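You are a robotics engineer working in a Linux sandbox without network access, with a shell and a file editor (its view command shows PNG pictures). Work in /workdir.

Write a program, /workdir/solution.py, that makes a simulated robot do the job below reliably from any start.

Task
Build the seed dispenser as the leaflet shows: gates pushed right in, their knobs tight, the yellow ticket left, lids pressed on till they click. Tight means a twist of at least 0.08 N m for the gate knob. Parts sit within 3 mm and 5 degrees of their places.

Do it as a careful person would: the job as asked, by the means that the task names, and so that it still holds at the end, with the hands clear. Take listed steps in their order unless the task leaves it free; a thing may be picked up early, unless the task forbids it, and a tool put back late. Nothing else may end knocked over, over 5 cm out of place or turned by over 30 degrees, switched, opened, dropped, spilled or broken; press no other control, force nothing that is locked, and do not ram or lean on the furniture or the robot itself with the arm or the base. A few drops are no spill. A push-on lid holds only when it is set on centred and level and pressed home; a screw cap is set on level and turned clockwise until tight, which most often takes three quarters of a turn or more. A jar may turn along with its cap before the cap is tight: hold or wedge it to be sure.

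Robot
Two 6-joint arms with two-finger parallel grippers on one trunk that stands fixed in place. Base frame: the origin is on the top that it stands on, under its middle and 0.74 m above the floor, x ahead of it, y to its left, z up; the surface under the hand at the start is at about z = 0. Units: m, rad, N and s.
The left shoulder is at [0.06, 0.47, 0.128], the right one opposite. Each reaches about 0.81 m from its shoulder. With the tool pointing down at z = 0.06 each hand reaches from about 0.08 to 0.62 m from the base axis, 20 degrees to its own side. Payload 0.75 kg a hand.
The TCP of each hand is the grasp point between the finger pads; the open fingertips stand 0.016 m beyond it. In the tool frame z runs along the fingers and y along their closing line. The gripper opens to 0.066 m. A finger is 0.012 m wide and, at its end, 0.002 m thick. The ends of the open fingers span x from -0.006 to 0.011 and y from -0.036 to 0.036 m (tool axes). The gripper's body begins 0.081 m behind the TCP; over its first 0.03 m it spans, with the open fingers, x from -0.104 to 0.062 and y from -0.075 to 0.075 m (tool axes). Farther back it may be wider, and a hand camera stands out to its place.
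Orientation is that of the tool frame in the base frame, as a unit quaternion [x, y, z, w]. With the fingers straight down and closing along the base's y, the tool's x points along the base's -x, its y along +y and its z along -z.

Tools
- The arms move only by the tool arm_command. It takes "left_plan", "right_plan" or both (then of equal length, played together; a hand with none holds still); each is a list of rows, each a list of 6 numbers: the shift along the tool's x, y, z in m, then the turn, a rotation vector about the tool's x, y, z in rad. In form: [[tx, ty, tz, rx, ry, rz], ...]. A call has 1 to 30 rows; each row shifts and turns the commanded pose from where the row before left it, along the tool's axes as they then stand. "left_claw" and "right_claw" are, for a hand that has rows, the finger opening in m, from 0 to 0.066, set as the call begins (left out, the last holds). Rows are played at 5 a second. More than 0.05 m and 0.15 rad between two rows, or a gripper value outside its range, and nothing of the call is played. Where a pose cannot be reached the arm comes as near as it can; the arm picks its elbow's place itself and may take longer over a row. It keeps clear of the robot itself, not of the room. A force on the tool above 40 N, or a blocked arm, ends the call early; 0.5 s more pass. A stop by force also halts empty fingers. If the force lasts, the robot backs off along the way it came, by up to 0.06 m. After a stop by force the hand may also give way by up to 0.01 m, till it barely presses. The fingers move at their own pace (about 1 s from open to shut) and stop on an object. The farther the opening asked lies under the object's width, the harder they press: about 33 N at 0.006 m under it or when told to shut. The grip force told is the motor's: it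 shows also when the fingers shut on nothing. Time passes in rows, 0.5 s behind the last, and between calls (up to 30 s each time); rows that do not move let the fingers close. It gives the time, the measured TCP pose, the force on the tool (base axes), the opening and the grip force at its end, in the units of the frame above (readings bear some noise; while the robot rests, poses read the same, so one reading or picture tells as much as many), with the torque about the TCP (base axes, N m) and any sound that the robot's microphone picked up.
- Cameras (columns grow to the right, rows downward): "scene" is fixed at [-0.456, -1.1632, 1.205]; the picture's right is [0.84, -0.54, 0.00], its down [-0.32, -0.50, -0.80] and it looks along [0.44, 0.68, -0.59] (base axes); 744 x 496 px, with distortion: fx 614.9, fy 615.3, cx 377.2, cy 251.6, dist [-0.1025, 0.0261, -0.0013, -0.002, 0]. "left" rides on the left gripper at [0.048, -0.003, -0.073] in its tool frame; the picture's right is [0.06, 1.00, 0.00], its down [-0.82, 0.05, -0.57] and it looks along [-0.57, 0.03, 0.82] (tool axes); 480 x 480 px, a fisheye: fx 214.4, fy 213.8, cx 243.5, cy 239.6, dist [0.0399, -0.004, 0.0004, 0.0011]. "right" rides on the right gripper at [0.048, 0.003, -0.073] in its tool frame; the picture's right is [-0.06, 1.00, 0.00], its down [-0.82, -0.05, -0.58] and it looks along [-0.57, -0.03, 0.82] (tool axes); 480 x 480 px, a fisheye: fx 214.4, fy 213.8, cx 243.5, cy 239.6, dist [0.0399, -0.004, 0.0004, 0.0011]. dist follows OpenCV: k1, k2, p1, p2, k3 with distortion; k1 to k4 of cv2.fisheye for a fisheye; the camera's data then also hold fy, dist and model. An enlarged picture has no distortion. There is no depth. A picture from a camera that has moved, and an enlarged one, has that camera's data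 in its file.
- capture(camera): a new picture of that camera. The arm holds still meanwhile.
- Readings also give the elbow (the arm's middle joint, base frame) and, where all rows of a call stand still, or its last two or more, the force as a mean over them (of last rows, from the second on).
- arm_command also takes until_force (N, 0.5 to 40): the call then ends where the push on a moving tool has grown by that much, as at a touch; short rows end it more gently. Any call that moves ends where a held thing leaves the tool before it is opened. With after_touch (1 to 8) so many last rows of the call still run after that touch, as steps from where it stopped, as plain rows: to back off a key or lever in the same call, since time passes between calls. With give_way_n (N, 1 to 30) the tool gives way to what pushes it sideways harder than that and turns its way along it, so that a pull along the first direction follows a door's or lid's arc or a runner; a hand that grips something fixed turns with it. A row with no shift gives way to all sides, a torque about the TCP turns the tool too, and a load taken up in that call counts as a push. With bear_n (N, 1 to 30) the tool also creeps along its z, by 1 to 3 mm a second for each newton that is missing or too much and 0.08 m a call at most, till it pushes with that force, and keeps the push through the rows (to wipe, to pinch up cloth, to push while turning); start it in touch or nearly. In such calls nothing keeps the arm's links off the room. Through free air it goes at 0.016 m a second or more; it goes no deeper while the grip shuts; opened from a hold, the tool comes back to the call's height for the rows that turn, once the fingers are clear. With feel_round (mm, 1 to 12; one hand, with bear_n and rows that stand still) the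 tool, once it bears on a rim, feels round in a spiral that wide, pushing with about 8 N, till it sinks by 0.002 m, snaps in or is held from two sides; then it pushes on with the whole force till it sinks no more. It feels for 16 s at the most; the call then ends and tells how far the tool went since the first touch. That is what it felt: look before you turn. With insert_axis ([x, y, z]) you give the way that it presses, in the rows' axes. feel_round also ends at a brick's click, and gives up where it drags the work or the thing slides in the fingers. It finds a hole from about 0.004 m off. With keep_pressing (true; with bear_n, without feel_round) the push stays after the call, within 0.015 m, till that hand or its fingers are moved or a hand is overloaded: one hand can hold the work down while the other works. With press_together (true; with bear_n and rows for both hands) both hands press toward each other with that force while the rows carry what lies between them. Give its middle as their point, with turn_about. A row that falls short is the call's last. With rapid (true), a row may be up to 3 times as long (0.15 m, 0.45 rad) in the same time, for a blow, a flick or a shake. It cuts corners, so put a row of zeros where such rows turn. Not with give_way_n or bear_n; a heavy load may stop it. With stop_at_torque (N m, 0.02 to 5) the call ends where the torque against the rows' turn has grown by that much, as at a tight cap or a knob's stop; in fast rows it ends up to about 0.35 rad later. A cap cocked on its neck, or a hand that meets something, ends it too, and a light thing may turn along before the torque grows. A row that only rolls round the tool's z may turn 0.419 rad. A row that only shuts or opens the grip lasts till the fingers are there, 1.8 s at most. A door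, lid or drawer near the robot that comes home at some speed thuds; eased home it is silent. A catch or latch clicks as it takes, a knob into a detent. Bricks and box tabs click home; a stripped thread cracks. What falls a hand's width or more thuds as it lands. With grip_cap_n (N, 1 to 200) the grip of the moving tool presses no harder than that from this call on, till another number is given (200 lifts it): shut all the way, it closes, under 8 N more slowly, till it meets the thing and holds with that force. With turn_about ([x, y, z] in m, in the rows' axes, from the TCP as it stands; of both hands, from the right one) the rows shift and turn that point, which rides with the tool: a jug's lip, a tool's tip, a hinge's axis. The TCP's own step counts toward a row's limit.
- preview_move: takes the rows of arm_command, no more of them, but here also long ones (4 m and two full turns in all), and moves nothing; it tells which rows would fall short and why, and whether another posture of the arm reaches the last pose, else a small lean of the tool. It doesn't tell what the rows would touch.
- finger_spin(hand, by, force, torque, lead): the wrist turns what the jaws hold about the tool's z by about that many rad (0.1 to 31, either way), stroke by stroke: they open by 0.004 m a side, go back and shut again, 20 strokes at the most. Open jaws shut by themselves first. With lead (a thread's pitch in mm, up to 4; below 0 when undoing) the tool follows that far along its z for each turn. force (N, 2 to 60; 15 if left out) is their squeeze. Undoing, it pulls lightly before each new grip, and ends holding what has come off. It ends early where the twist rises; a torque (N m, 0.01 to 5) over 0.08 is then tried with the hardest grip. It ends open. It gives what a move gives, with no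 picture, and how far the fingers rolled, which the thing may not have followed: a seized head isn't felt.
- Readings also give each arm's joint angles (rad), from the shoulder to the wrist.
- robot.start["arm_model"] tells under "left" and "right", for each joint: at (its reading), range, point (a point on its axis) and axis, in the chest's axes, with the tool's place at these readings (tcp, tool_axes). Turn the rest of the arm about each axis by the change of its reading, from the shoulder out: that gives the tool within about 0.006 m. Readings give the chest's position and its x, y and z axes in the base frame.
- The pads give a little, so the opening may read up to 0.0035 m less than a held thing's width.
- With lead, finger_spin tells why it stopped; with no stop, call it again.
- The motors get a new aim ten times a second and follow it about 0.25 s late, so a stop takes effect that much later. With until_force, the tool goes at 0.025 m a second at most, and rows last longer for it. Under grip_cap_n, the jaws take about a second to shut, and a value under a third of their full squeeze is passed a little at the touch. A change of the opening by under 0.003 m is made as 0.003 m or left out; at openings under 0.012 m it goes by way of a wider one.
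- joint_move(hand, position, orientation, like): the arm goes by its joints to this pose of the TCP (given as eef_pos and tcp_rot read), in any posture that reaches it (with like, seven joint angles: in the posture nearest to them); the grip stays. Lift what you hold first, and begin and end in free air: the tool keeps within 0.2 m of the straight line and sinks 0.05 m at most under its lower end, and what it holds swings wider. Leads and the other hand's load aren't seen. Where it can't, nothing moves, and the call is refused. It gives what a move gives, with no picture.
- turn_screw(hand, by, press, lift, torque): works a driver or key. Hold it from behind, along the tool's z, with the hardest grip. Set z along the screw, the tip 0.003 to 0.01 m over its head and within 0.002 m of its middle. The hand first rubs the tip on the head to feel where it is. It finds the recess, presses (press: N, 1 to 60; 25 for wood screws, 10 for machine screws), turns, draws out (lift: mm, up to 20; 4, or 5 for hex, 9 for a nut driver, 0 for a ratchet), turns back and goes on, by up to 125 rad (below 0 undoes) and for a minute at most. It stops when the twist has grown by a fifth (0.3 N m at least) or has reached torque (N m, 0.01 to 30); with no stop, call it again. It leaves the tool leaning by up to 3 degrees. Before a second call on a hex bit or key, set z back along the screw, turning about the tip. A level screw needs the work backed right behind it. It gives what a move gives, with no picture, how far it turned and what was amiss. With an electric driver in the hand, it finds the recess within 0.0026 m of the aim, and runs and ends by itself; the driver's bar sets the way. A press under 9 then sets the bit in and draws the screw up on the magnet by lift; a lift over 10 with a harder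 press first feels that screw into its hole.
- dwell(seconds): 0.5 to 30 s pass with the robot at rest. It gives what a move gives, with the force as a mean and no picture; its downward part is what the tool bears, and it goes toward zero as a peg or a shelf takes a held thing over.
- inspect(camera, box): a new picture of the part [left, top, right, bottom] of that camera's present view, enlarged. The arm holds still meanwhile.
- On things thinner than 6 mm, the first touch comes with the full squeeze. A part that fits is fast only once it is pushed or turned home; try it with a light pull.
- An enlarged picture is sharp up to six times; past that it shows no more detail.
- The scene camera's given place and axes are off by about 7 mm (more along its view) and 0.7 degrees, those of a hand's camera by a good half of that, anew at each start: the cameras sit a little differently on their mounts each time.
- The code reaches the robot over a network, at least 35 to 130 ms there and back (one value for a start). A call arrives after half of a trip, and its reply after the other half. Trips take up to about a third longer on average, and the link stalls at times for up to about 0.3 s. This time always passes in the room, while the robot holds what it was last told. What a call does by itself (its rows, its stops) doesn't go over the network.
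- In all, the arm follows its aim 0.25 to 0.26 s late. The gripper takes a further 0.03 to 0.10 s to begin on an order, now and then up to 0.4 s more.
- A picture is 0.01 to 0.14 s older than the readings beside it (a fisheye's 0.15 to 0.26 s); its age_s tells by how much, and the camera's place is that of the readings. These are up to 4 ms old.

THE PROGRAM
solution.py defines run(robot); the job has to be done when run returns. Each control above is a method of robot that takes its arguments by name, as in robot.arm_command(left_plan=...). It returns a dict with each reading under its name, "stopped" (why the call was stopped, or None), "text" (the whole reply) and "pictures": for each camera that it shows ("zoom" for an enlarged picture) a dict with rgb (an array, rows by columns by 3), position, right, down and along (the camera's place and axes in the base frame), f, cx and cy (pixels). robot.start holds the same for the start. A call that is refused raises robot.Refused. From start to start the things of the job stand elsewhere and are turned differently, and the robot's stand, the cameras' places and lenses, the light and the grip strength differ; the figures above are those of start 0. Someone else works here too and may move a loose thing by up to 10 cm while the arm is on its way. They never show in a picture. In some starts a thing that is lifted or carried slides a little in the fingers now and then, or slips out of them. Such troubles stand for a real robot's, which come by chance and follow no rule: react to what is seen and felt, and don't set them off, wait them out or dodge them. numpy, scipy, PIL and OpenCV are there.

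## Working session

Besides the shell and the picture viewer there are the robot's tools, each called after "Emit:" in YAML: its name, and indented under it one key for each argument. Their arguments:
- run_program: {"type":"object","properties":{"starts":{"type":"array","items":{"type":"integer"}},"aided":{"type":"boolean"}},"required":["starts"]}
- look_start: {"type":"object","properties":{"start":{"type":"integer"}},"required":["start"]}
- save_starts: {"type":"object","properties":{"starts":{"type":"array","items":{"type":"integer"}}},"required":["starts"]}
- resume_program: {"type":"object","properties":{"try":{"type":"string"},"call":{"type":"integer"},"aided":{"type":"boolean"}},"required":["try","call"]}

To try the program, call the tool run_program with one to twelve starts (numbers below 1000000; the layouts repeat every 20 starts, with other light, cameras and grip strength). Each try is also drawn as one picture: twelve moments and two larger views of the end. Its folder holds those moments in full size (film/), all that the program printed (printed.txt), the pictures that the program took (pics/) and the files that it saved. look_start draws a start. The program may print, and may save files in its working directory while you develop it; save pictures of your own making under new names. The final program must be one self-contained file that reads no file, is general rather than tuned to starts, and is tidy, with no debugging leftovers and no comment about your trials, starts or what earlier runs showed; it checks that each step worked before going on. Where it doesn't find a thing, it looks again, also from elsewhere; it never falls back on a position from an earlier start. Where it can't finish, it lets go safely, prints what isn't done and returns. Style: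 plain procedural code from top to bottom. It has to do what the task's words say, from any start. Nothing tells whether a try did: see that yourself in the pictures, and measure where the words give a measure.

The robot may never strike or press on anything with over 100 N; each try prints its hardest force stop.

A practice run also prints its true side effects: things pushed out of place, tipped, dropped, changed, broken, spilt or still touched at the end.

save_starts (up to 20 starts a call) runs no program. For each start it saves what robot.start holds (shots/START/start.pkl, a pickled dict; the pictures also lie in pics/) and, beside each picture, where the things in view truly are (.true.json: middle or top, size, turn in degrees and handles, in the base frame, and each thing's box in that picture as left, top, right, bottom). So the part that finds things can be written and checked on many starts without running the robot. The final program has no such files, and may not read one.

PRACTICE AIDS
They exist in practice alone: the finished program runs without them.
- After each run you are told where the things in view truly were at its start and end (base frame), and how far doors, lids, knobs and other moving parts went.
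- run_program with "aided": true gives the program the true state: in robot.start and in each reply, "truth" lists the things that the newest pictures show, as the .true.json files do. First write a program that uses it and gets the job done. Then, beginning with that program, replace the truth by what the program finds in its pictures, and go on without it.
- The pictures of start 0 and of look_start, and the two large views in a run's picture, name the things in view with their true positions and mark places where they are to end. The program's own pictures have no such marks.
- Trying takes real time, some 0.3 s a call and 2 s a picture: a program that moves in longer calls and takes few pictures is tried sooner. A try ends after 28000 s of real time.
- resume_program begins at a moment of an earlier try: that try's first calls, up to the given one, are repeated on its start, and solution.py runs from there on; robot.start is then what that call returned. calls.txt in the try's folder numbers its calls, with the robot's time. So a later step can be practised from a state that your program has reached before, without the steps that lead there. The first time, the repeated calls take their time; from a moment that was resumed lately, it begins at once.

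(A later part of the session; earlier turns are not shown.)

```bash
cd /workdir; cat src/h_find.py src/i_plan.py
```

```text
# ---------------------------------------------------------------- finding the parts

# Where the search for each kind begins, counted from the foot (x, y, yaw), and how far it is likely turned from that.
SEARCH = {"pan": (-0.02, 0.2, 95, 45), "bracket": (-0.22, 0.16, 0, 45), "grid": (0.18, 0.15, 0, 45),
          "block": (0.06, 0.32, 0, 45), "gate": (-0.18, 0, 0, 45), "spout": (-0.05, -0.22, 0, 40),
          "hopper": (0.06, -0.22, 0, 35), "rack": (0.02, -0.36, 0, 40), "lid": (-0.2, -0.15, 0, 45),
          "knob": (-0.2, -0.25, 0, 15)}
# The share of its edges that a part has to show to count as found. Plain shapes fit false places more easily.
LIKENESS = {"foot": 0.44, "block": 0.5, "panel": 0.5, "pan": 0.55, "grid": 0.38, "bracket": 0.41, "spout": 0.44, "gate": 0.5,
            "knob": 0.46, "hopper": 0.38, "rack": 0.35, "pane": 0.5, "ticket": 0.55, "lid": 0.52}
ON_TABLE, ANYHOW, FALLEN = spread((30, 30, 0.2), (0.1, 0.1, 15)), spread(20, 15), spread((4, 4, 6), (6, 6, 4))


def level(T):
    return pose(T[0, 3], T[1, 3], 0, yaw_of(T))


def anchor(view, but=(), most=3):
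    """Corrects the arm's errors by the known things that fill most of a picture."""
    back, shown = inv(where(view["hand"] + " camera")), []
    for name in state.things:
        if state.parent[name] is None and name not in but:
            model = MODELS[kind_of(name)]
            X = carry(back @ where(name), model["points"])
            uv = project(view, X)
            inside = (X[:, 2] > 0.02) & (uv > 0).all(1) & (uv < 480).all(1)
            if inside.mean() > 0.6:
                shown.append((inside.mean() * radius_of(model), name))
    for _, name in sorted(shown, reverse=True)[:most]:
        sense(view, with_contents(name), spread(0.4, 0.3))


def nearer_hand(point):
    return "left" if point[1] > 0.02 else "right"


def look_over(centre, reach, height, attempt=0, hand=None, farthest=0.36):
    """A picture of a square of the table."""
    hand = hand or nearer_hand(centre)
    target = np.array([centre[0], centre[1], 0.3 * height])
    poses = viewpoints(hand, target, min(farthest, 2.2 * reach + 0.7 * height), 10 + 25 * (attempt % 2))
    if not poses:
        park(other_hand(hand))
        poses = viewpoints(hand, target, 0.3, 30)
    if not poses:
        return None
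    travel(hand, poses[min(2 * attempt, len(poses) - 1)], claw=None if held_in(hand) else 0.066)
    return photograph(hand, np.array(slab(centre[0], centre[1], 2 * reach, 2 * reach, 0, 0.3 * height)), 0.0)


def enter(name, T):
    """Adds a thing that stands on the table, and what it holds, to the known things."""
    believe(name, None, level(T), ON_TABLE)
    state.things.append(name)
    for inner, U in CONTENTS.get(name, ()):
        believe(inner, name, U, spread((0.5, 0.5, 0.3), (1.2, 1.2, 0.5)))
        state.things.append(inner)


def search(names, around, turns, attempt=0):
    """Looks for things of one kind near a pose, and tells which of them it didn't find."""
    kind, names, reach = kind_of(names[0]), list(names), 0.12
    model = merge([(MODELS[kind], np.eye(4))] + [(MODELS[kind_of(inner)], U) for inner, U in CONTENTS.get(kind, ())])
    view = look_over(around[:3, 3], reach + 0.5 * radius_of(MODELS[kind]), model["high"][2], attempt)
    if view is None:
        return names
    anchor(view)
    believe("probe", None, around, spread(0.01, 0.01))
    doubt = np.sqrt(np.diag(relative("probe", view["hand"] + " camera")[1]))
    cov = spread((3, 3, 0.7 + doubt[2] / MM), (0.3 + doubt[3] / DEG, 0.3 + doubt[4] / DEG, 3))
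    for found in guesses(view, model, around, reach, turns, cov, ()):
        if not names or found["match"] < LIKENESS[kind] - 0.1 or overlaps(model, found["pose"], ()):
            continue
        close = photograph(view["hand"], carry(found["pose"], corners_of(model)))
        again = fit_in(close, model, found["pose"], cov, blockers_for(close, model, found["pose"], ()))
        if again["match"] > LIKENESS[kind] and again["count"] > 40:
            name = names.pop(0)
            enter(name, again["pose"])
            accept(close, name, again, spread(0.4, 0.3), middle_of(model))
    return names


def outward_from(around):
    """A pose, twice, and then poses all over the table, the nearest first."""
    shifts = sorted(product(np.arange(-4, 5) * 0.13, np.arange(-7, 8) * 0.13), key=np.linalg.norm)
    poses = [pose(*shift) @ around for shift in shifts[1:]]
    return [around, around] + [T for T in poses if 0.02 < T[0, 3] < 0.72 and abs(T[1, 3] - 0.08) < 0.55]


def find(names, around, turns):
    """Searches outward from a pose until these things of one kind are found."""
    for attempt, T in enumerate(outward_from(around)):
        if names:
            names = search(names, T, turns if attempt == 0 else min(90, 2 * turns), attempt if attempt < 2 else 0)
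    if names:
        raise Trouble("can't find the " + kind_of(names[0]))


def may_lie(name, T):
    """Whether a thing at T would rest on the table or on something else."""
    model = MODELS[kind_of(name)]
    lowest = carry(T, model["points"])[:, 2].min()
    others = as_obstacles(thing_bodies(with_contents(name)) + state.furniture)
    return lowest > -0.01 and min(lowest, clearance([(model, T)], others, floor=False)) < 0.008


def stray_fits(name, around, reach, attempt):
    """Takes a picture near a pose and fits a thing to it in each way that it may lie, also on other things."""
    kind, group = kind_of(name), with_contents(name)
    model, hand = body_of(group), nearer_hand(around[:3, 3])
    hand = other_hand(hand) if held_in(hand) and abs(around[1, 3]) < 0.2 else hand
    park(other_hand(hand))
    view = look_over(around[:3, 3], reach + 0.8 * radius_of(model), 2 * radius_of(model), attempt, hand, 0.27)
    if view is None:
        return hand, []
    anchor(view, group, 6)
    view = without_known(view, group)
    fits = []
    for rest, height in product(resting_poses(kind), (0, 0.02)):
        T = raised(around, height) @ rest
        fits += guesses(view, model, T, reach, 180 if kind in TOPPLED else 90, in_own_axes(T, FALLEN, middle_of(model)), group, 3)
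    kept = []
    for found in sorted(fits, key=lambda found: -found["merit"]):
        if found["count"] > 40 and found["merit"] > 0.6 * LIKENESS[kind] and may_lie(name, found["pose"]) \
                and all(np.abs(found["pose"] - other["pose"])[:3].dot([0.03, 0.03, 0.03, 1]).max() > 0.005 for other in kept):
            kept.append(found)
    return hand, kept


def confirm(name, hand, fits):
    """Tries some fits of a thing on a picture from another side, and takes the best if it suits both."""
    group = with_contents(name)
    model, T, first = body_of(group), fits[0]["pose"], where(hand + " camera")[:3, 3]
    target = carry(T, middle_of(model))

    def worth(tool):
        eye = carry(tool, state.value[hand + " camera"][:3, 3])
        return shown_share(eye, model, T, thing_bodies(group) + state.furniture) + min(0.4, 3 * np.linalg.norm(eye - first))

    travel(hand, max(viewpoints(hand, target, 0.1 + 2 * radius_of(model), 35) + [where(hand)], key=worth))
    view = photograph(hand, carry(T, corners_of(model)), 0.3)
    anchor(view, group, 6)
    view = without_known(view, group)
    pairs = [(found, rated_fit(view, model, found["pose"], spread(3, 3), group)) for found in fits]
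    found, again = max(pairs, key=lambda pair: pair[0]["merit"] + pair[1]["merit"])
    if found["merit"] + again["merit"] < 2 * LIKENESS[kind_of(name)] - 0.14 or not convinces(again):
        return False
    T = again["pose"]
    flat = T[2, 2] > np.cos(4 * DEG) and abs(T[2, 3]) < 0.004
    believe(name, None, level(T) if flat else found["pose"], ON_TABLE if flat else spread(4, 4))
    accept(view, name, again, spread(0.5, 0.5), middle_of(model))
    return True


def find_again(name):
    """Searches outward for a thing that has fallen or been moved, and makes sure of it from close by."""
    middle, before, tried = middle_of(body_of(with_contents(name))), where(name), []
    for attempt, around in enumerate(outward_from(level(before @ pose(*middle)))):
        for guess in stray_fits(name, around, 0.12, attempt if attempt < 2 else 0)[1][:6]:
            at = carry(guess["pose"], middle)
            if all(np.linalg.norm(at - other) > 0.03 for other in tried):
                tried.append(at)
                believe(name, None, guess["pose"], ANYHOW)
                hand, fits = stray_fits(name, pose(*at[:2], 0, yaw_of(around)), 0.025, attempt % 2)
                if fits and fits[0]["merit"] > LIKENESS[kind_of(name)] - 0.12 and confirm(name, hand, fits[:10]):
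                    return
        tried = tried if attempt else []
    believe(name, None, before, ANYHOW)
    raise Trouble("can't find the " + kind_of(name))


def find_leaflet():
    """The leaflet's stand behind the parts, which the arms have to keep clear of."""
    around = pose(*where("foot")[:2, 3]) @ pose(0.16, -0.2)
    for T in viewpoints("right", carry(around, (0.06, 0, 0.1)), 0.4, 50)[:12:3]:
        travel("right", T)
        view = photograph("right", carry(around, corners_of(LEAFLET_STAND)))
        for found in guesses(view, LEAFLET_STAND, around, 0.1, 20, spread((4, 4, 3), (0.5, 1, 2)), ())[:1]:
            if convinces(found):
                return state.furniture.append((LEAFLET_STAND, found["pose"]))
    raise Trouble("can't find the leaflet")


def sort_tickets():
    """Tells the tickets apart by their colour: the yellow one goes to the left."""
    def yellowness(name):
        face = np.array([(0, y, z) for y in range(-16, 17, 4) for z in (30, 35, 40)]) * MM
        pixels = project(view, carry(inv(where(view["hand"] + " camera")) @ where(name), face))
        columns, rows = np.rint(pixels).astype(int).clip(0, 479).T
        return np.median(view["tone"][rows, columns] @ [1, 0, -1])

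    view = look_over(where("rack")[:3, 3], 0.08, 0.06, 1)
    if view is None or not sense(view, with_contents("rack")):
        raise Trouble("the tickets don't show", "rack")
    state.tickets = dict(zip((-1, 1), sorted(("ticket 1", "ticket 2"), key=yellowness)))


def survey():
    """Calibrates both hands and finds every part."""
    state.keep_out = [(build_model([box(100, 750, -380, 380, 0, 125), box(270, 750, 380, 620, 0, 125),
                                   box(600, 900, -400, 200, 0, 260)], spacing=500), np.eye(4))]
    for hand in HANDS:
        park(hand)
        calibrate_fingers(hand)
    if "foot" not in state.things:
        find(["foot"], pose(0.4, 0.12), 15)
    for kind, (x, y, yaw, turns) in SEARCH.items():
        if kind == "spout" and len(state.furniture) < 2:
            park("left")
            view = look_over(where("foot")[:3, 3] - [0.05, 0, 0], 0.17, 0.03, hand="right")
            if view is not None:
                anchor(view)
            find_leaflet()
        names = [kind + " 1", kind + " 2"] if kind in ("gate", "spout", "hopper", "lid", "knob") else [kind]
        find([name for name in names if name not in state.things], pose(*where("foot")[:2, 3]) @ pose(x, y, 0, yaw), turns)
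    state.keep_out = []
    sort_tickets()


# ---------------------------------------------------------------- the leaflet, and how to hold each part

# The steps in their order: the kind of part and its side (1 left, -1 right, 0 middle).
LEAFLET = [("panel", -1), ("panel", 1), ("pan", 0), ("grid", 0), ("bracket", 0)] + \
          [(kind, side) for kind in ("spout", "gate", "knob", "hopper", "pane", "ticket", "lid") for side in (-1, 1)]

# For each kind: what takes it, its place in that (mm), how deep it goes in (mm) and how hard it is pressed home (N).
SEATS = {"panel": ("foot", (0, 84, 12), 24, 9), "pan": ("foot", (0, 0, 12), 5, 2), "grid": ("pan", (0, 0, 4), 14, 2),
         "bracket": ("foot", (0, 0, 99), 25, 10), "spout": ("bracket", (0, 45, -6), 36, 7),
         "gate": ("spout", (-27, 0, 39.8), 60, 0), "knob": ("gate", (-36, 0, 17.8), 9.2, 0),
         "hopper": ("spout", (0, 0, 49), 15, 8), "pane": ("hopper", (-22, 0, 43.5), 71.5, 0),
         "ticket": ("hopper", (-42.6, 0, 92), 12, 2), "lid": ("hopper", (0, 0, 108.5), 6.5, 0)}

APPROACHES = {"pan": 135, "grid": 135, "lid": 35}

# The steps by which a tip enters a mouth: how far before it, and how much too high (mm).
# The gate comes in high and is then laid on the shelf in front of its slot.
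STRAIGHT_IN = [(6, 0), (4, 0), (2, 0), (0, 0), (-2, 0), (-4, 0)]
ENTRIES = {"gate": [(5, 3), (1, 3), (-3, 3), (-5, 1.5), (-6, 0), (-7, -0.7), (-10, -0.5), (-13, -0.3), (-16, 0)],
           "knob": [(6, 0), (4, 0), (2, 0), (0, 0), (-1.2, 0), (-3.5, 0)]}

# Where the pads may pinch each kind (x, y, z in mm), the hand's yaw there, the width held and the opening before.
GRIPS = {"panel": [(0, 0, 98, 0, 12, 30)],
         "pan": [(-48.9, 0, 12.5, -90, 2.2, 18), (48.9, 0, 12.5, -90, 2.2, 18)],
         "grid": [(0, 0, 8, 0, 46.4, 58), (-18, 0, 8, 0, 46.4, 58)],
         "bracket": [(0, 0, 23, 0, 52.6, 66)],
         "spout": [(0, 0, 59, 0, 49, 66), (0, 0, 59, -90, 49, 66)],
         "gate": [(-36, 0, 11, 0, 15.7, 30)],
         "knob": [(-4, 0, 11, 0, 25, 42)],
         "hopper": [(0, 0, 103, 0, 58, 66), (36.5, 0, 105, -90, 3, 20), (8, -27.5, 105, 0, 3, 20), (8, 27.5, 105, 0, 3, 20)],
         "pane": [(0, 2, 57, -90, 3, 13)],
         "ticket": [(0, 4, 38, -90, 3, 16)],
         "lid": [(0, 0, 17, 0, 6.9, 24)]}
# More places for the pads, on parts that have toppled: with the fingers closing across the part, and along its height.
SPARE_GRIPS = {"spout": [(0, 0, 42.5, 0, 56, 66), (0, 0, 18, 0, 36, 54), (0, 0, 18, -90, 36, 54)]
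               + [(s * x, s * y, 57, yaw, 4, 20) for s in SIDES for x, y, yaw in ((0, 22.5, 0), (22.5, 0, -90))],
               "hopper": [(12, 0, 75, 0, 58, 66), (0, 0, 8, 0, 40, 58), (0, 0, 8, -90, 40, 58), (-42.6, 0, 96, 0, 50, 64)]
               + [(s * x, s * y, 7, yaw, 3, 18) for s in SIDES for x, y, yaw in ((0, 18.5, 0), (18.5, 0, -90))],
               "knob": [(0, 0, 9.5, 0, 25, 42)]}
LENGTHWISE_GRIPS = {"spout": [(s * x, s * y, 50, 0, 28, 44) for s in SIDES for x, y in ((0, 24.5), (24.5, 0))],
                    "hopper": [(-44.5, 0, 96.2, 0, 15.5, 30)], "knob": [(0, 0, 9.5, 0, 19, 36)]}
# The flat parts are passed from hand to hand, and the giver holds them low on one side.
GIVING_GRIPS = {"pane": [(0, -19, 38, 90, 3, 16)], "ticket": [(0, -16, 22, 90, 3, 16)]}
SAME_WHEN_TURNED = {"panel": 180, "pan": 180, "grid": 180, "pane": 180, "lid": 180, "knob": 30}


def seat_for(kind, side):
    holder, (x, y, z), depth, force = SEATS[kind]
    return SimpleNamespace(kind=kind, side=side, holder=state.mounted.get((holder, side)) or state.mounted[holder, 0],
                           pose=pose(x * MM, side * y * MM, z * MM), depth=depth * MM, force=force,
                           drop=0.0175 if kind == "pane" else 0.0, approach=APPROACHES.get(kind, depth + 20) * MM,
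                           steps=np.array(ENTRIES.get(kind, STRAIGHT_IN)) * MM, out=np.array([-1, 0, 0] if kind == "gate" else [0, 0, 1]))


def short_of(seat, distance):
    """A part's pose when it still has that far to go into its seat."""
    return where(seat.holder) @ pose(*seat.out * distance) @ seat.pose


def tool_for(name, seat, distance):
    return short_of(seat, distance) @ inv(state.value[name])


def offset_from(name, seat):
    """How far a part is from its seat: the distance still to go, the shift aside, and the turn."""
    d = untwist(inv(short_of(seat, 0)) @ where(name))
    return d[:3] @ seat.out, d[:3] - (d[:3] @ seat.out) * seat.out, d[3:]


def has_entered(name, seat, spare=0.0):
    to_go, aside, tilt = offset_from(name, seat)
    return -0.01 < to_go < seat.depth + seat.steps[-2, 0] - 0.0002 + spare \
        and np.linalg.norm(aside) < 0.006 and np.linalg.norm(tilt[:2]) < 5.5 * DEG


def is_fast(name, seat):
    """Whether a part may have caught in its seat, so that it mustn't be pulled at."""
    return has_entered(name, seat) and (seat.kind == "knob" or state.clicked)


def is_near(name, seat):
    to_go, aside, _ = offset_from(name, seat)
    return -0.01 < to_go < seat.approach - 0.005 and np.linalg.norm(aside) < 0.02


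def grips_at(places, tilts, flips=(0, 180), roll=0):
    """Ways to hold a part, each with the tool's pose in the part's frame."""
    return [SimpleNamespace(tool=pose(x * MM, y * MM, (z + (0 if roll else 2.2 * np.sin(2 * abs(tilt) * DEG))) * MM, roll=roll)
                            @ pointing(0, 0, 0, yaw + flip, tilt) @ PINCH,
                            width=width * MM, opening=opening * MM, tilt=tilt, cost=rank / 4 + roll / 60)
            for rank, (x, y, z, yaw, width, opening) in enumerate(places) for flip in flips for tilt in tilts]


@cache
def all_grips(kind):
    """The ways to hold a kind of part from any side, in which only the pads touch it."""
    part, tilts = as_obstacles([(MODELS[kind], np.eye(4))]), range(-180, 180, 10)
    grips = grips_at(GRIPS[kind] + SPARE_GRIPS.get(kind, []), tilts) + grips_at(LENGTHWISE_GRIPS.get(kind, []), tilts, roll=90)
    return [grip for grip in grips
            if all(clearance(hand_bodies(grip.tool, opening), part, 0.002, False) > 0 for opening in (grip.opening, grip.width + 0.002))]


def hold_on(name):
    """The grip in which a part now truly lies."""
    return SimpleNamespace(tool=inv(state.value[name]), opening=state.grip[state.parent[name]].opening, cost=0)


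def turns_of(kind):
    return [pose(yaw=yaw) for yaw in range(0, 360, SAME_WHEN_TURNED.get(kind, 360))]


def awkward(q):
    """How near postures come to a stretched arm, a straight wrist or a joint's end."""
    return 12 * (1.0 - q[..., 2]).clip(0) ** 2 + 6 * (0.7 - q[..., 4]).clip(0) ** 2 + 20 * (q[..., 4] - 1.9).clip(0) ** 2 \
        + 0.1 * q[..., 5] ** 2 + 6 * (np.abs(q[..., 5]) - 2.4).clip(0) ** 2


def strain(hand, poses, opening, obstacles, margin=0.007):
    """How hard it is for the empty hand to work at some tool poses; infinite where it can't."""
    worst = 0.0
    for T in poses:
        q = joints_to(hand, T)
        if q is None:
            return np.inf
        bodies = hand_bodies(T, opening)
        fingers, rest = clearance(bodies[:2], obstacles), clearance(bodies[2:] + link_bodies(hand, q), obstacles)
        if fingers < min(0.001, margin) or rest < margin:
            return np.inf
        worst = max(worst, awkward(q) + 100 * (0.02 - rest) + 300 * max(0, 0.004 - fingers))
    return worst


def strain_at(hand, T, grip, obstacles):
    """The strain of taking or leaving a part that lies at T."""
    tool = T @ grip.tool
    poses = [tool, backed(tool, 0.06), raised(tool, 0.04), backed(tool, 0.025)]
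    return leaning(tool) + (strain(hand, poses, grip.opening, obstacles) if leaning(tool) < np.inf else 0)


def strain_in(seat, tool, opening, obstacles, margin):
    """The strain of putting a part into its seat with the tool at this pose in the part's frame."""
    poses = [short_of(seat, distance) @ tool for distance in (seat.drop, seat.depth, seat.approach)]
    return strain("left", poses + [backed(poses[0], 0.04)], opening, obstacles, margin)


def mounting_grips(kind, seat, but):
    """The grips with which the left hand can put a part into its seat, each with its cost."""
    obstacles = obstacles_for("left", but, other_arm=False)
    grips = grips_at(GRIPS[kind], (0,), (0,)) if kind == "knob" else grips_at(GRIPS[kind], range(0, 51, 10))
    costs = [(grip.cost + (grip.tilt / 32) ** 2 + strain_in(seat, grip.tool, grip.opening, obstacles, 0.002), grip) for grip in grips]
    return [(cost, grip) for cost, grip in costs if cost < np.inf]


def can_mount(name, seat):
    """Whether a part can still go into its seat as it now lies in the left hand."""
    hold = hold_on(name)
    return strain_in(seat, hold.tool, hold.opening, obstacles_for("left", other_arm=False), -0.002) < np.inf


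def grip_in_seat(name, seat):
    """The grip with which the left hand can take hold again of a part that it has left at its seat, or None."""
    obstacles = obstacles_for("left", [name], other_arm=False)
    costs = [(cost + strain("left", [backed(where(name) @ grip.tool, d) for d in (0, 0.06)], grip.opening, obstacles, -0.001), grip)
             for cost, grip in mounting_grips(kind_of(name), seat, [name])]
    return min([(np.inf, None)] + costs, key=lambda c: c[0])[1]


def staging_places(name, obstacles):
    """Poses on the table, between the arms, in which a part might be set down, each with its cost."""
    rests, spots = resting_poses(kind_of(name)), []
    middle = np.array([0.27, 0.03]) if where(name)[1, 3] < 0.2 else np.array([0.3, 0.3])
    for spot in sorted(product(np.arange(0.12, 0.52, 0.02), np.arange(-0.2, 0.5, 0.02)), key=lambda s: np.linalg.norm(s - middle)):
        if len(spots) < 18 and all(np.hypot(*np.subtract(spot, other)) > 0.05 for other in spots):
            if clearance([(MODELS[kind_of(name)], pose(*spot) @ rests[0])], obstacles, floor=False) > 0.015:
                spots.append(spot)
    return [(3 * np.linalg.norm(spot - middle) + (0 if stands(rest) else 3), pose(*spot, 0, yaw) @ rest)
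            for spot in spots for rest in rests for yaw in range(0, 360, 30)
            if not (stands(rest) and kind_of(name) in GIVING_GRIPS)]


def leaning(tools):
    """The cost of working with the tool off the vertical, the more so with its motor underneath."""
    lean = np.degrees(np.arccos(-tools[..., 2, 2].clip(-1, 1)))
    return np.where(lean < 72, (lean / 40) ** 2 + tools[..., 2, 0].clip(0), np.inf)


def shortest_way(cost, finish, stay):
    """The cheapest chain of holds and places, where cost[hold, place] is that of taking or leaving the part there,
    finish that of ending in a hold and stay that of using a place. It starts at place 0, or else in hold 0."""
    onward = finish
    for moves in range(3):
        from_place = (cost + onward[:, None]).min(0)
        onward = np.minimum(finish, (cost + (from_place + stay)).min(1))
    from_place = (cost + onward[:, None]).min(0)
    chain = [((cost[:, 0] + onward).argmin(), 0)] if from_place[0] < np.inf else []
    hold = chain[0][0] if chain else 0
    while onward[hold] < finish[hold]:
        place = (cost[hold] + from_place + stay).argmin()
        chain.append((hold, place))
        hold = (cost[:, place] + onward).argmin()
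        chain.append((hold, place))
    return chain, sum(cost[link] for link in chain) + sum(stay[place] for _, place in chain if place) / 2 + finish[hold]


def plan_moves(name, goals, per_move, ignoring=()):
    """Plans how to get a part into one of the holds that will do (cost, hand, grip), setting it down and taking it
    anew where needed. Tells the first step. Steps are judged by reach alone until they turn up in the best plan."""
    kind, carrier = kind_of(name), state.parent[name]
    obstacles = obstacles_for("left", [name, *ignoring], other_arm=False)
    present = hold_on(name) if carrier in HANDS else None
    holds = [(np.inf, carrier, present)] + goals + [(np.inf, hand, grip) for hand in HANDS for grip in all_grips(kind)]
    stay, places = map(np.array, zip((np.inf, where(name)), *staging_places(name, obstacles)))
    cost = np.full((len(holds), len(places)), np.inf, np.float32)
    for row, (_, hand, grip) in zip(cost, holds):
        for turned in turns_of(kind) if grip else ():
            tools = places @ (turned @ grip.tool)
            row[:] = np.fmin(row, awkward(postures(hand, tools)) + leaning(tools) + grip.cost + 0.8)
    cost[:, 0] = np.inf if present else cost[:, 0]
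    finish, chosen = np.array([final for final, _, _ in holds], np.float32), {}
    for attempt in range(2500):
        chain, total = shortest_way(cost, finish, (stay + per_move).astype(np.float32))
        if total == np.inf:
            break
        if all(link in chosen for link in chain):
            return SimpleNamespace(cost=total, name=name, hand=holds[chain[0][0]][1], grip=holds[chain[0][0]][2],
                                   pose=chosen[chain[0]], last=len(chain) == 1)
        for hold, place in set(chain) - set(chosen):
            _, hand, grip = holds[hold]
            cost[hold, place], chosen[hold, place] = min(
                ((strain_at(hand, places[place] @ turned, grip, obstacles) + grip.cost, places[place] @ turned)
                 for turned in turns_of(kind)), key=lambda option: option[0])
            if place and clearance([(MODELS[kind], places[place])], obstacles, floor=False) < 0.012:
                stay[place] = np.inf
    return SimpleNamespace(cost=np.inf)


@cache
def meeting_places():
    """Poses between the arms in which a part may be held out, and their costs. It is best held upright."""
    turns = np.array(list(product(range(-180, 180, 30), range(-90, 91, 30), range(-90, 91, 15))))
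    spots = np.array([pose(*spot) for spot in product((0.27, 0.22), (0.06, 0.0, -0.06), (0.18, 0.24))])
    places = spots[:, None] @ np.array([pose(0, 0, 0, *angles) for angles in turns])
    return places.reshape(-1, 4, 4), np.tile((np.abs(turns) - 15).clip(0).sum(1) / 25, len(spots))


def best_meeting(name, giver, hold, offers):
    """Where a hand that holds a part should hold it out, and by which of some grips (each with a cost) the other takes it."""
    taker, (places, extra), choices = other_hand(giver), meeting_places(), []
    giving = extra + awkward(postures(giver, places @ hold.tool))
    in_place = as_obstacles(hand_bodies(hold.tool, hold.opening))
    for (cost, grip), turned in product(offers, turns_of(kind_of(name))):
        if clearance(hand_bodies(turned @ grip.tool, grip.opening), in_place, floor=False) > 0.001:
            least = giving + cost + awkward(postures(taker, places @ turned @ grip.tool))
            choices += [(least[k], cost + extra[k], places[k], grip, turned) for k in np.argsort(least)[:20] if least[k] < np.inf]
    best, room = SimpleNamespace(cost=np.inf), thing_bodies([name]) + state.furniture
    for least, cost, T, grip, turned in sorted(choices, key=lambda choice: choice[0]):
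        tool = T @ hold.tool
        cost += strain(giver, [tool, backed(tool, 0.05)], hold.opening, as_obstacles(room)) if least < best.cost else np.inf
        if cost < best.cost:
            obstacles = as_obstacles(room + hand_bodies(tool, hold.opening) + link_bodies(giver, joints_to(giver, tool)))
            cost += strain(taker, [backed(T @ turned @ grip.tool, d) for d in (0, 0.06)], grip.opening, obstacles)
            best = SimpleNamespace(cost=cost, tool=tool, grip=grip, turned=turned) if cost < best.cost else best
    return best


def giving_grips(name, mounting):
    """The grips with which the right hand can pass a flat part on to be mounted, each with its cost."""
    grips = grips_at(GIVING_GRIPS[kind_of(name)], range(30, 101, 10), (0,))
    costs = [(abs(60 - grip.tilt) / 10 + best_meeting(name, "right", grip, mounting).cost, grip) for grip in grips]
    return [(cost, grip) for cost, grip in costs if cost < np.inf]
```

```bash
cd /workdir; cat src/j_take.py src/m_main.py
```

```text
# ---------------------------------------------------------------- taking and leaving parts

JUST_TAKEN = spread((1.5, 0.3, 1.5), (1, 2, 1))
SLIDING = spread((1, 0.1, 1), (0.3, 1.2, 0.3))
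NUDGED = spread((0.7, 0.7, 0.01), (0.01, 0.01, 0.4))


def standing_on(name):
    """The thing on the table that carries a part, or the part itself."""
    return name if state.parent[name] in (None,) + HANDS else standing_on(state.parent[name])


def look_at_loose(hand, name):
    """Learns the exact place of a part that is to be taken."""
    base = standing_on(name)
    if state.parent[base] is None:
        loosen(base, in_own_axes(where(base), NUDGED, (0, 0, 0)))
    view = photograph(hand, outline_of(with_contents(base)), 0.1)
    for thing in dict.fromkeys([base, name]):
        if not sense(view, with_contents(thing)) and state.parent[base] is None:
            raise Trouble("the %s is not where it was" % kind_of(thing), thing)


def fills_grip(hand, grip):
    return max(0.001, grip.width - 0.004) < opening_of(hand) < grip.width + 0.003


def check_held(hand, name):
    if not fills_grip(hand, state.grip[hand]) or not sense_together([photograph(hand, outline_of([name]), 0.1)], name):
        raise Trouble("the %s doesn't show in the hand" % kind_of(name))


def close_on(hand, name, grip, turned):
    """Shuts the fingers on a part, which they draw to their middle and turn their way."""
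    set_claw(hand, 0.0)
    if not fills_grip(hand, grip):
        raise Trouble("the fingers missed the " + kind_of(name))
    off = untwist(PINCH @ inv(where(hand)) @ where(name) @ turned @ grip.tool @ inv(PINCH)) * [1, 0, 1, 0, 1, 0]
    state.value[name] = inv(PINCH) @ twist(off) @ PINCH @ inv(grip.tool)
    believe(name, hand, state.value[name], about_pinch(name, JUST_TAKEN))
    state.grip[hand] = grip


def grasp(hand, name, grip, turned):
    """Goes to a part, looking again on the way, and shuts the fingers on it."""
    def goal(distance):
        return backed(where(name) @ turned @ grip.tool, distance)

    travel(hand, goal(0.06), claw=grip.opening)
    look_at_loose(hand, name)
    glide(hand, goal(0.03), rest=2)
    look_at_loose(hand, name)
    nudge(hand, goal(0.024))
    nudge(hand, goal(0.019))
    glide(hand, goal(0.003), 0.006)
    steer(hand, goal(0), within=1.2, tries=3)
    close_on(hand, name, grip, turned)


def take(hand, name, grip, turned):
    """Picks a loose part up and lifts it clear."""
    park(other_hand(hand))
    grasp(hand, name, grip, turned)
    glide(hand, raised(where(hand), 0.04), 0.008, rest=2)
    check_held(hand, name)


def withdraw(hand):
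    set_claw(hand, state.grip[hand].opening)
    clear = backed(where(hand), 0.045)
    glide(hand, raised(where(hand), 0.045) if joints_to(hand, clear) is None else clear, 0.009, rest=2)


def put_down(hand, name, T):
    """Sets a held part down on the table."""
    travel(hand, raised(T, 0.03) @ inv(state.value[name]))
    loosen(name, about_pinch(name, SLIDING))
    check_held(hand, name)
    glide(hand, raised(T, 0.004) @ inv(state.value[name]), 0.006)
    for height in (0.001, -0.0015):
        nudge(hand, raised(T, height) @ inv(state.value[name]))
    relax(hand)
    if stands(T):
        believe(name, None, level(where(name)), spread((2, 2, 0.2), (0.1, 0.1, 2)))
    else:
        believe(name, None, where(name), in_own_axes(T, FALLEN, middle_of(MODELS[kind_of(name)])))
    withdraw(hand)
    look_at_loose(hand, name)


def any_hold(name):
    return [(0, hand, grip) for hand in HANDS for grip in all_grips(kind_of(name))]


def set_aside(name):
    step = plan_moves(name, any_hold(name), 0)
    if step.cost == np.inf:
        raise Trouble("there is no room to set the %s down" % kind_of(name))
    put_down(step.hand, name, step.pose)


def make_room(name, goals):
    """Moves a loose part away that keeps the hands from another. Tells whether there was one to move."""
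    loose = [other for other in state.things if state.parent[other] is None and other != name and kind_of(other) in GRIPS]
    loose.sort(key=lambda other: np.linalg.norm((where(other) - where(name))[:2, 3]))
    for count in range(1, 5):
        wanted = plan_moves(name, goals, 1.5, loose[:count])
        if wanted.cost < np.inf:
            step = plan_moves(loose[count - 1], any_hold(loose[count - 1]), 9)
            if step.cost < np.inf:
                take(step.hand, step.name, step.grip, inv(where(step.name)) @ step.pose)
                state.keep_out = [(PATCH, pose(*where(name)[:2, 3]))]
                set_aside(step.name)
                state.keep_out = []
                return True
    return False


def bring(names, goals):
    """Gets one of some like parts into one of the holds that will do. Tells which part it is."""
    for moves in range(12):
        held = [name for name in names if state.parent[name] in HANDS]
        step = min((plan_moves(name, goals, 1.5 + moves / 2) for name in held or names), key=lambda step: step.cost)
        if step.cost == np.inf:
            if held or not make_room(names[0], goals):
                break
        elif held:
            put_down(step.hand, step.name, step.pose)
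        else:
            take(step.hand, step.name, step.grip, inv(where(step.name)) @ step.pose)
            if step.last:
                return step.name
    raise Trouble("no hand can take the " + kind_of(names[0]), *(name for name in names if state.parent[name] is None))


def hand_over(name, offers):
    """Passes a part to the other hand, which takes it by one of some grips."""
    giver = state.parent[name]
    meeting = best_meeting(name, giver, hold_on(name), offers)
    if meeting.cost == np.inf:
        raise Trouble("the hands can't meet")
    travel(giver, meeting.tool)
    loosen(name, about_pinch(name, SLIDING))
    check_held(giver, name)
    grasp(other_hand(giver), name, meeting.grip, meeting.turned)
    withdraw(giver)
    check_held(other_hand(giver), name)


def take_back(name, seat):
    """Takes hold again of a part that doesn't sit right in its seat."""
    grip = grip_in_seat(name, seat)
    if grip is None:
        state.mounted[seat.kind, seat.side] = name
        state.doubts.append(name)
        raise Trouble("the fingers can't get at the " + seat.kind)
    grasp("left", name, grip, np.eye(4))


def draw_out(name, seat):
    """Takes a held part that is at its seat straight back out."""
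    if is_near(name, seat):
        way = where(seat.holder)[:3, :3] @ seat.out * (seat.approach - offset_from(name, seat)[0])
        glide("left", pose(*way) @ where("left"), 0.006, rest=2)


def fetch(names, seat):
    """Gets one of some like parts into the left hand, held so that it can be mounted. Tells which it is."""
    kind = kind_of(names[0])
    mounting = mounting_grips(kind, seat, names)
    if not mounting:
        raise Trouble("the %s's seat is out of reach" % kind)
    for name in held_in("left") + held_in("right"):
        if name not in names:
            set_aside(name)
    for name in names:
        if state.parent[name] == seat.holder:
            take_back(name, seat)
    for name in held_in("left"):
        if is_fast(name, seat):
            return name
        draw_out(name, seat)
        if can_mount(name, seat):
            return name
    if kind not in GIVING_GRIPS:
        return bring(names, [(cost, "left", grip) for cost, grip in mounting])
    for name in held_in("left"):
        hand_over(name, giving_grips(name, mounting))
    if not held_in("right"):
        bring(names, [(cost, "right", grip) for cost, grip in giving_grips(names[0], mounting)])
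    hand_over(held_in("right")[0], mounting)
    return held_in("left")[0]


# ---------------------------------------------------------------- the job

def back_off(hand):
    """Draws an empty hand back from whatever it was at, and up over whatever may have fallen."""
    if opening_of(hand) < 0.06:
        set_claw(hand, max(opening_of(hand) + 0.012, state.grip[hand].opening if hand in state.grip else 0))
    for back, up in ((0.04, 0), (0, min(0.08, 0.16 - where(hand)[2, 3]))):
        T = raised(backed(where(hand), back), up)
        if back + up > 0 and joints_to(hand, T) is not None:
            glide(hand, T, 0.009)


def recover(seat=None):
    """Finds out what the hands still hold, and where the things are that have gone astray."""
    for hand in HANDS:
        regain_aim(hand)
        relax(hand)
        send(hand, [state.aim[hand]], rest=3)
        for name in held_in(hand):
            if fills_grip(hand, state.grip[hand]):
                loosen(name, about_pinch(name, SLIDING))
            elif seat and is_near(name, seat):
                believe(name, seat.holder, seat.pose, spread(2, 2))
            else:
                believe(name, None, level(where(name)), ANYHOW)
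                state.astray.add(name)
        if not held_in(hand) and not state.parked[hand]:
            back_off(hand)
    for name in held_in("left") if seat and state.astray else ():
        if is_fast(name, seat):
            believe(name, seat.holder, seat.pose, spread(2, 2))
            back_off("left")
        else:
            draw_out(name, seat)
    for name in sorted(state.astray):
        find_again(name)
        state.astray.remove(name)


def mount(seat):
    """One step of the leaflet."""
    if (seat.kind, seat.side) not in state.mounted:
        names = [name for name in state.things if kind_of(name) == seat.kind and name not in state.mounted.values()]
        if seat.kind == "ticket":
            names = [state.tickets[seat.side]]
        install("left", fetch(names, seat), seat)
    if seat.kind == "knob":
        push_gate(seat_for("gate", seat.side))


def persist(step, *seat):
    """Does a step, and tries it again after each trouble. Tells whether it got done."""
    state.clicked = False
    for attempt in range(7):
        try:
            if attempt:
                recover(*seat)
            step(*seat)
            return True
        except (Trouble, state.robot.Refused, np.linalg.LinAlgError) as trouble:
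            print("Trouble: %s." % trouble.args[0])
            state.astray.update(trouble.args[1:] if isinstance(trouble, Trouble) else ())
    return False


def leave(seat=None):
    """Sets down what the hands still hold and takes them clear."""
    for name in held_in("left") + held_in("right"):
        if seat and is_fast(name, seat):
            believe(name, seat.holder, seat.pose, spread(2, 2))
            withdraw("left")
        else:
            if seat:
                draw_out(name, seat)
            set_aside(name)
    for hand in HANDS:
        park(hand)


def run(robot):
    start_beliefs(robot)
    seat = None
    if persist(survey):
        for kind, side in LEAFLET:
            seat = seat_for(kind, side)
            if not persist(mount, seat):
                break
    for side in SIDES:
        if ("lid", side) in state.mounted and not persist(push_gate, seat_for("gate", side)):
            state.doubts.append(state.mounted["gate", side])
    state.astray.clear()
    persist(leave, seat)
    for kind, side in LEAFLET:
        part = {1: "left ", -1: "right ", 0: ""}[side] + kind
        if (kind, side) not in state.mounted:
            print("Not done: the %s." % part)
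        elif state.mounted[kind, side] in state.doubts:
            print("The %s may not sit right." % part)
    print("%d of %d parts are mounted." % (len(state.mounted) - 1, len(LEAFLET)))
```

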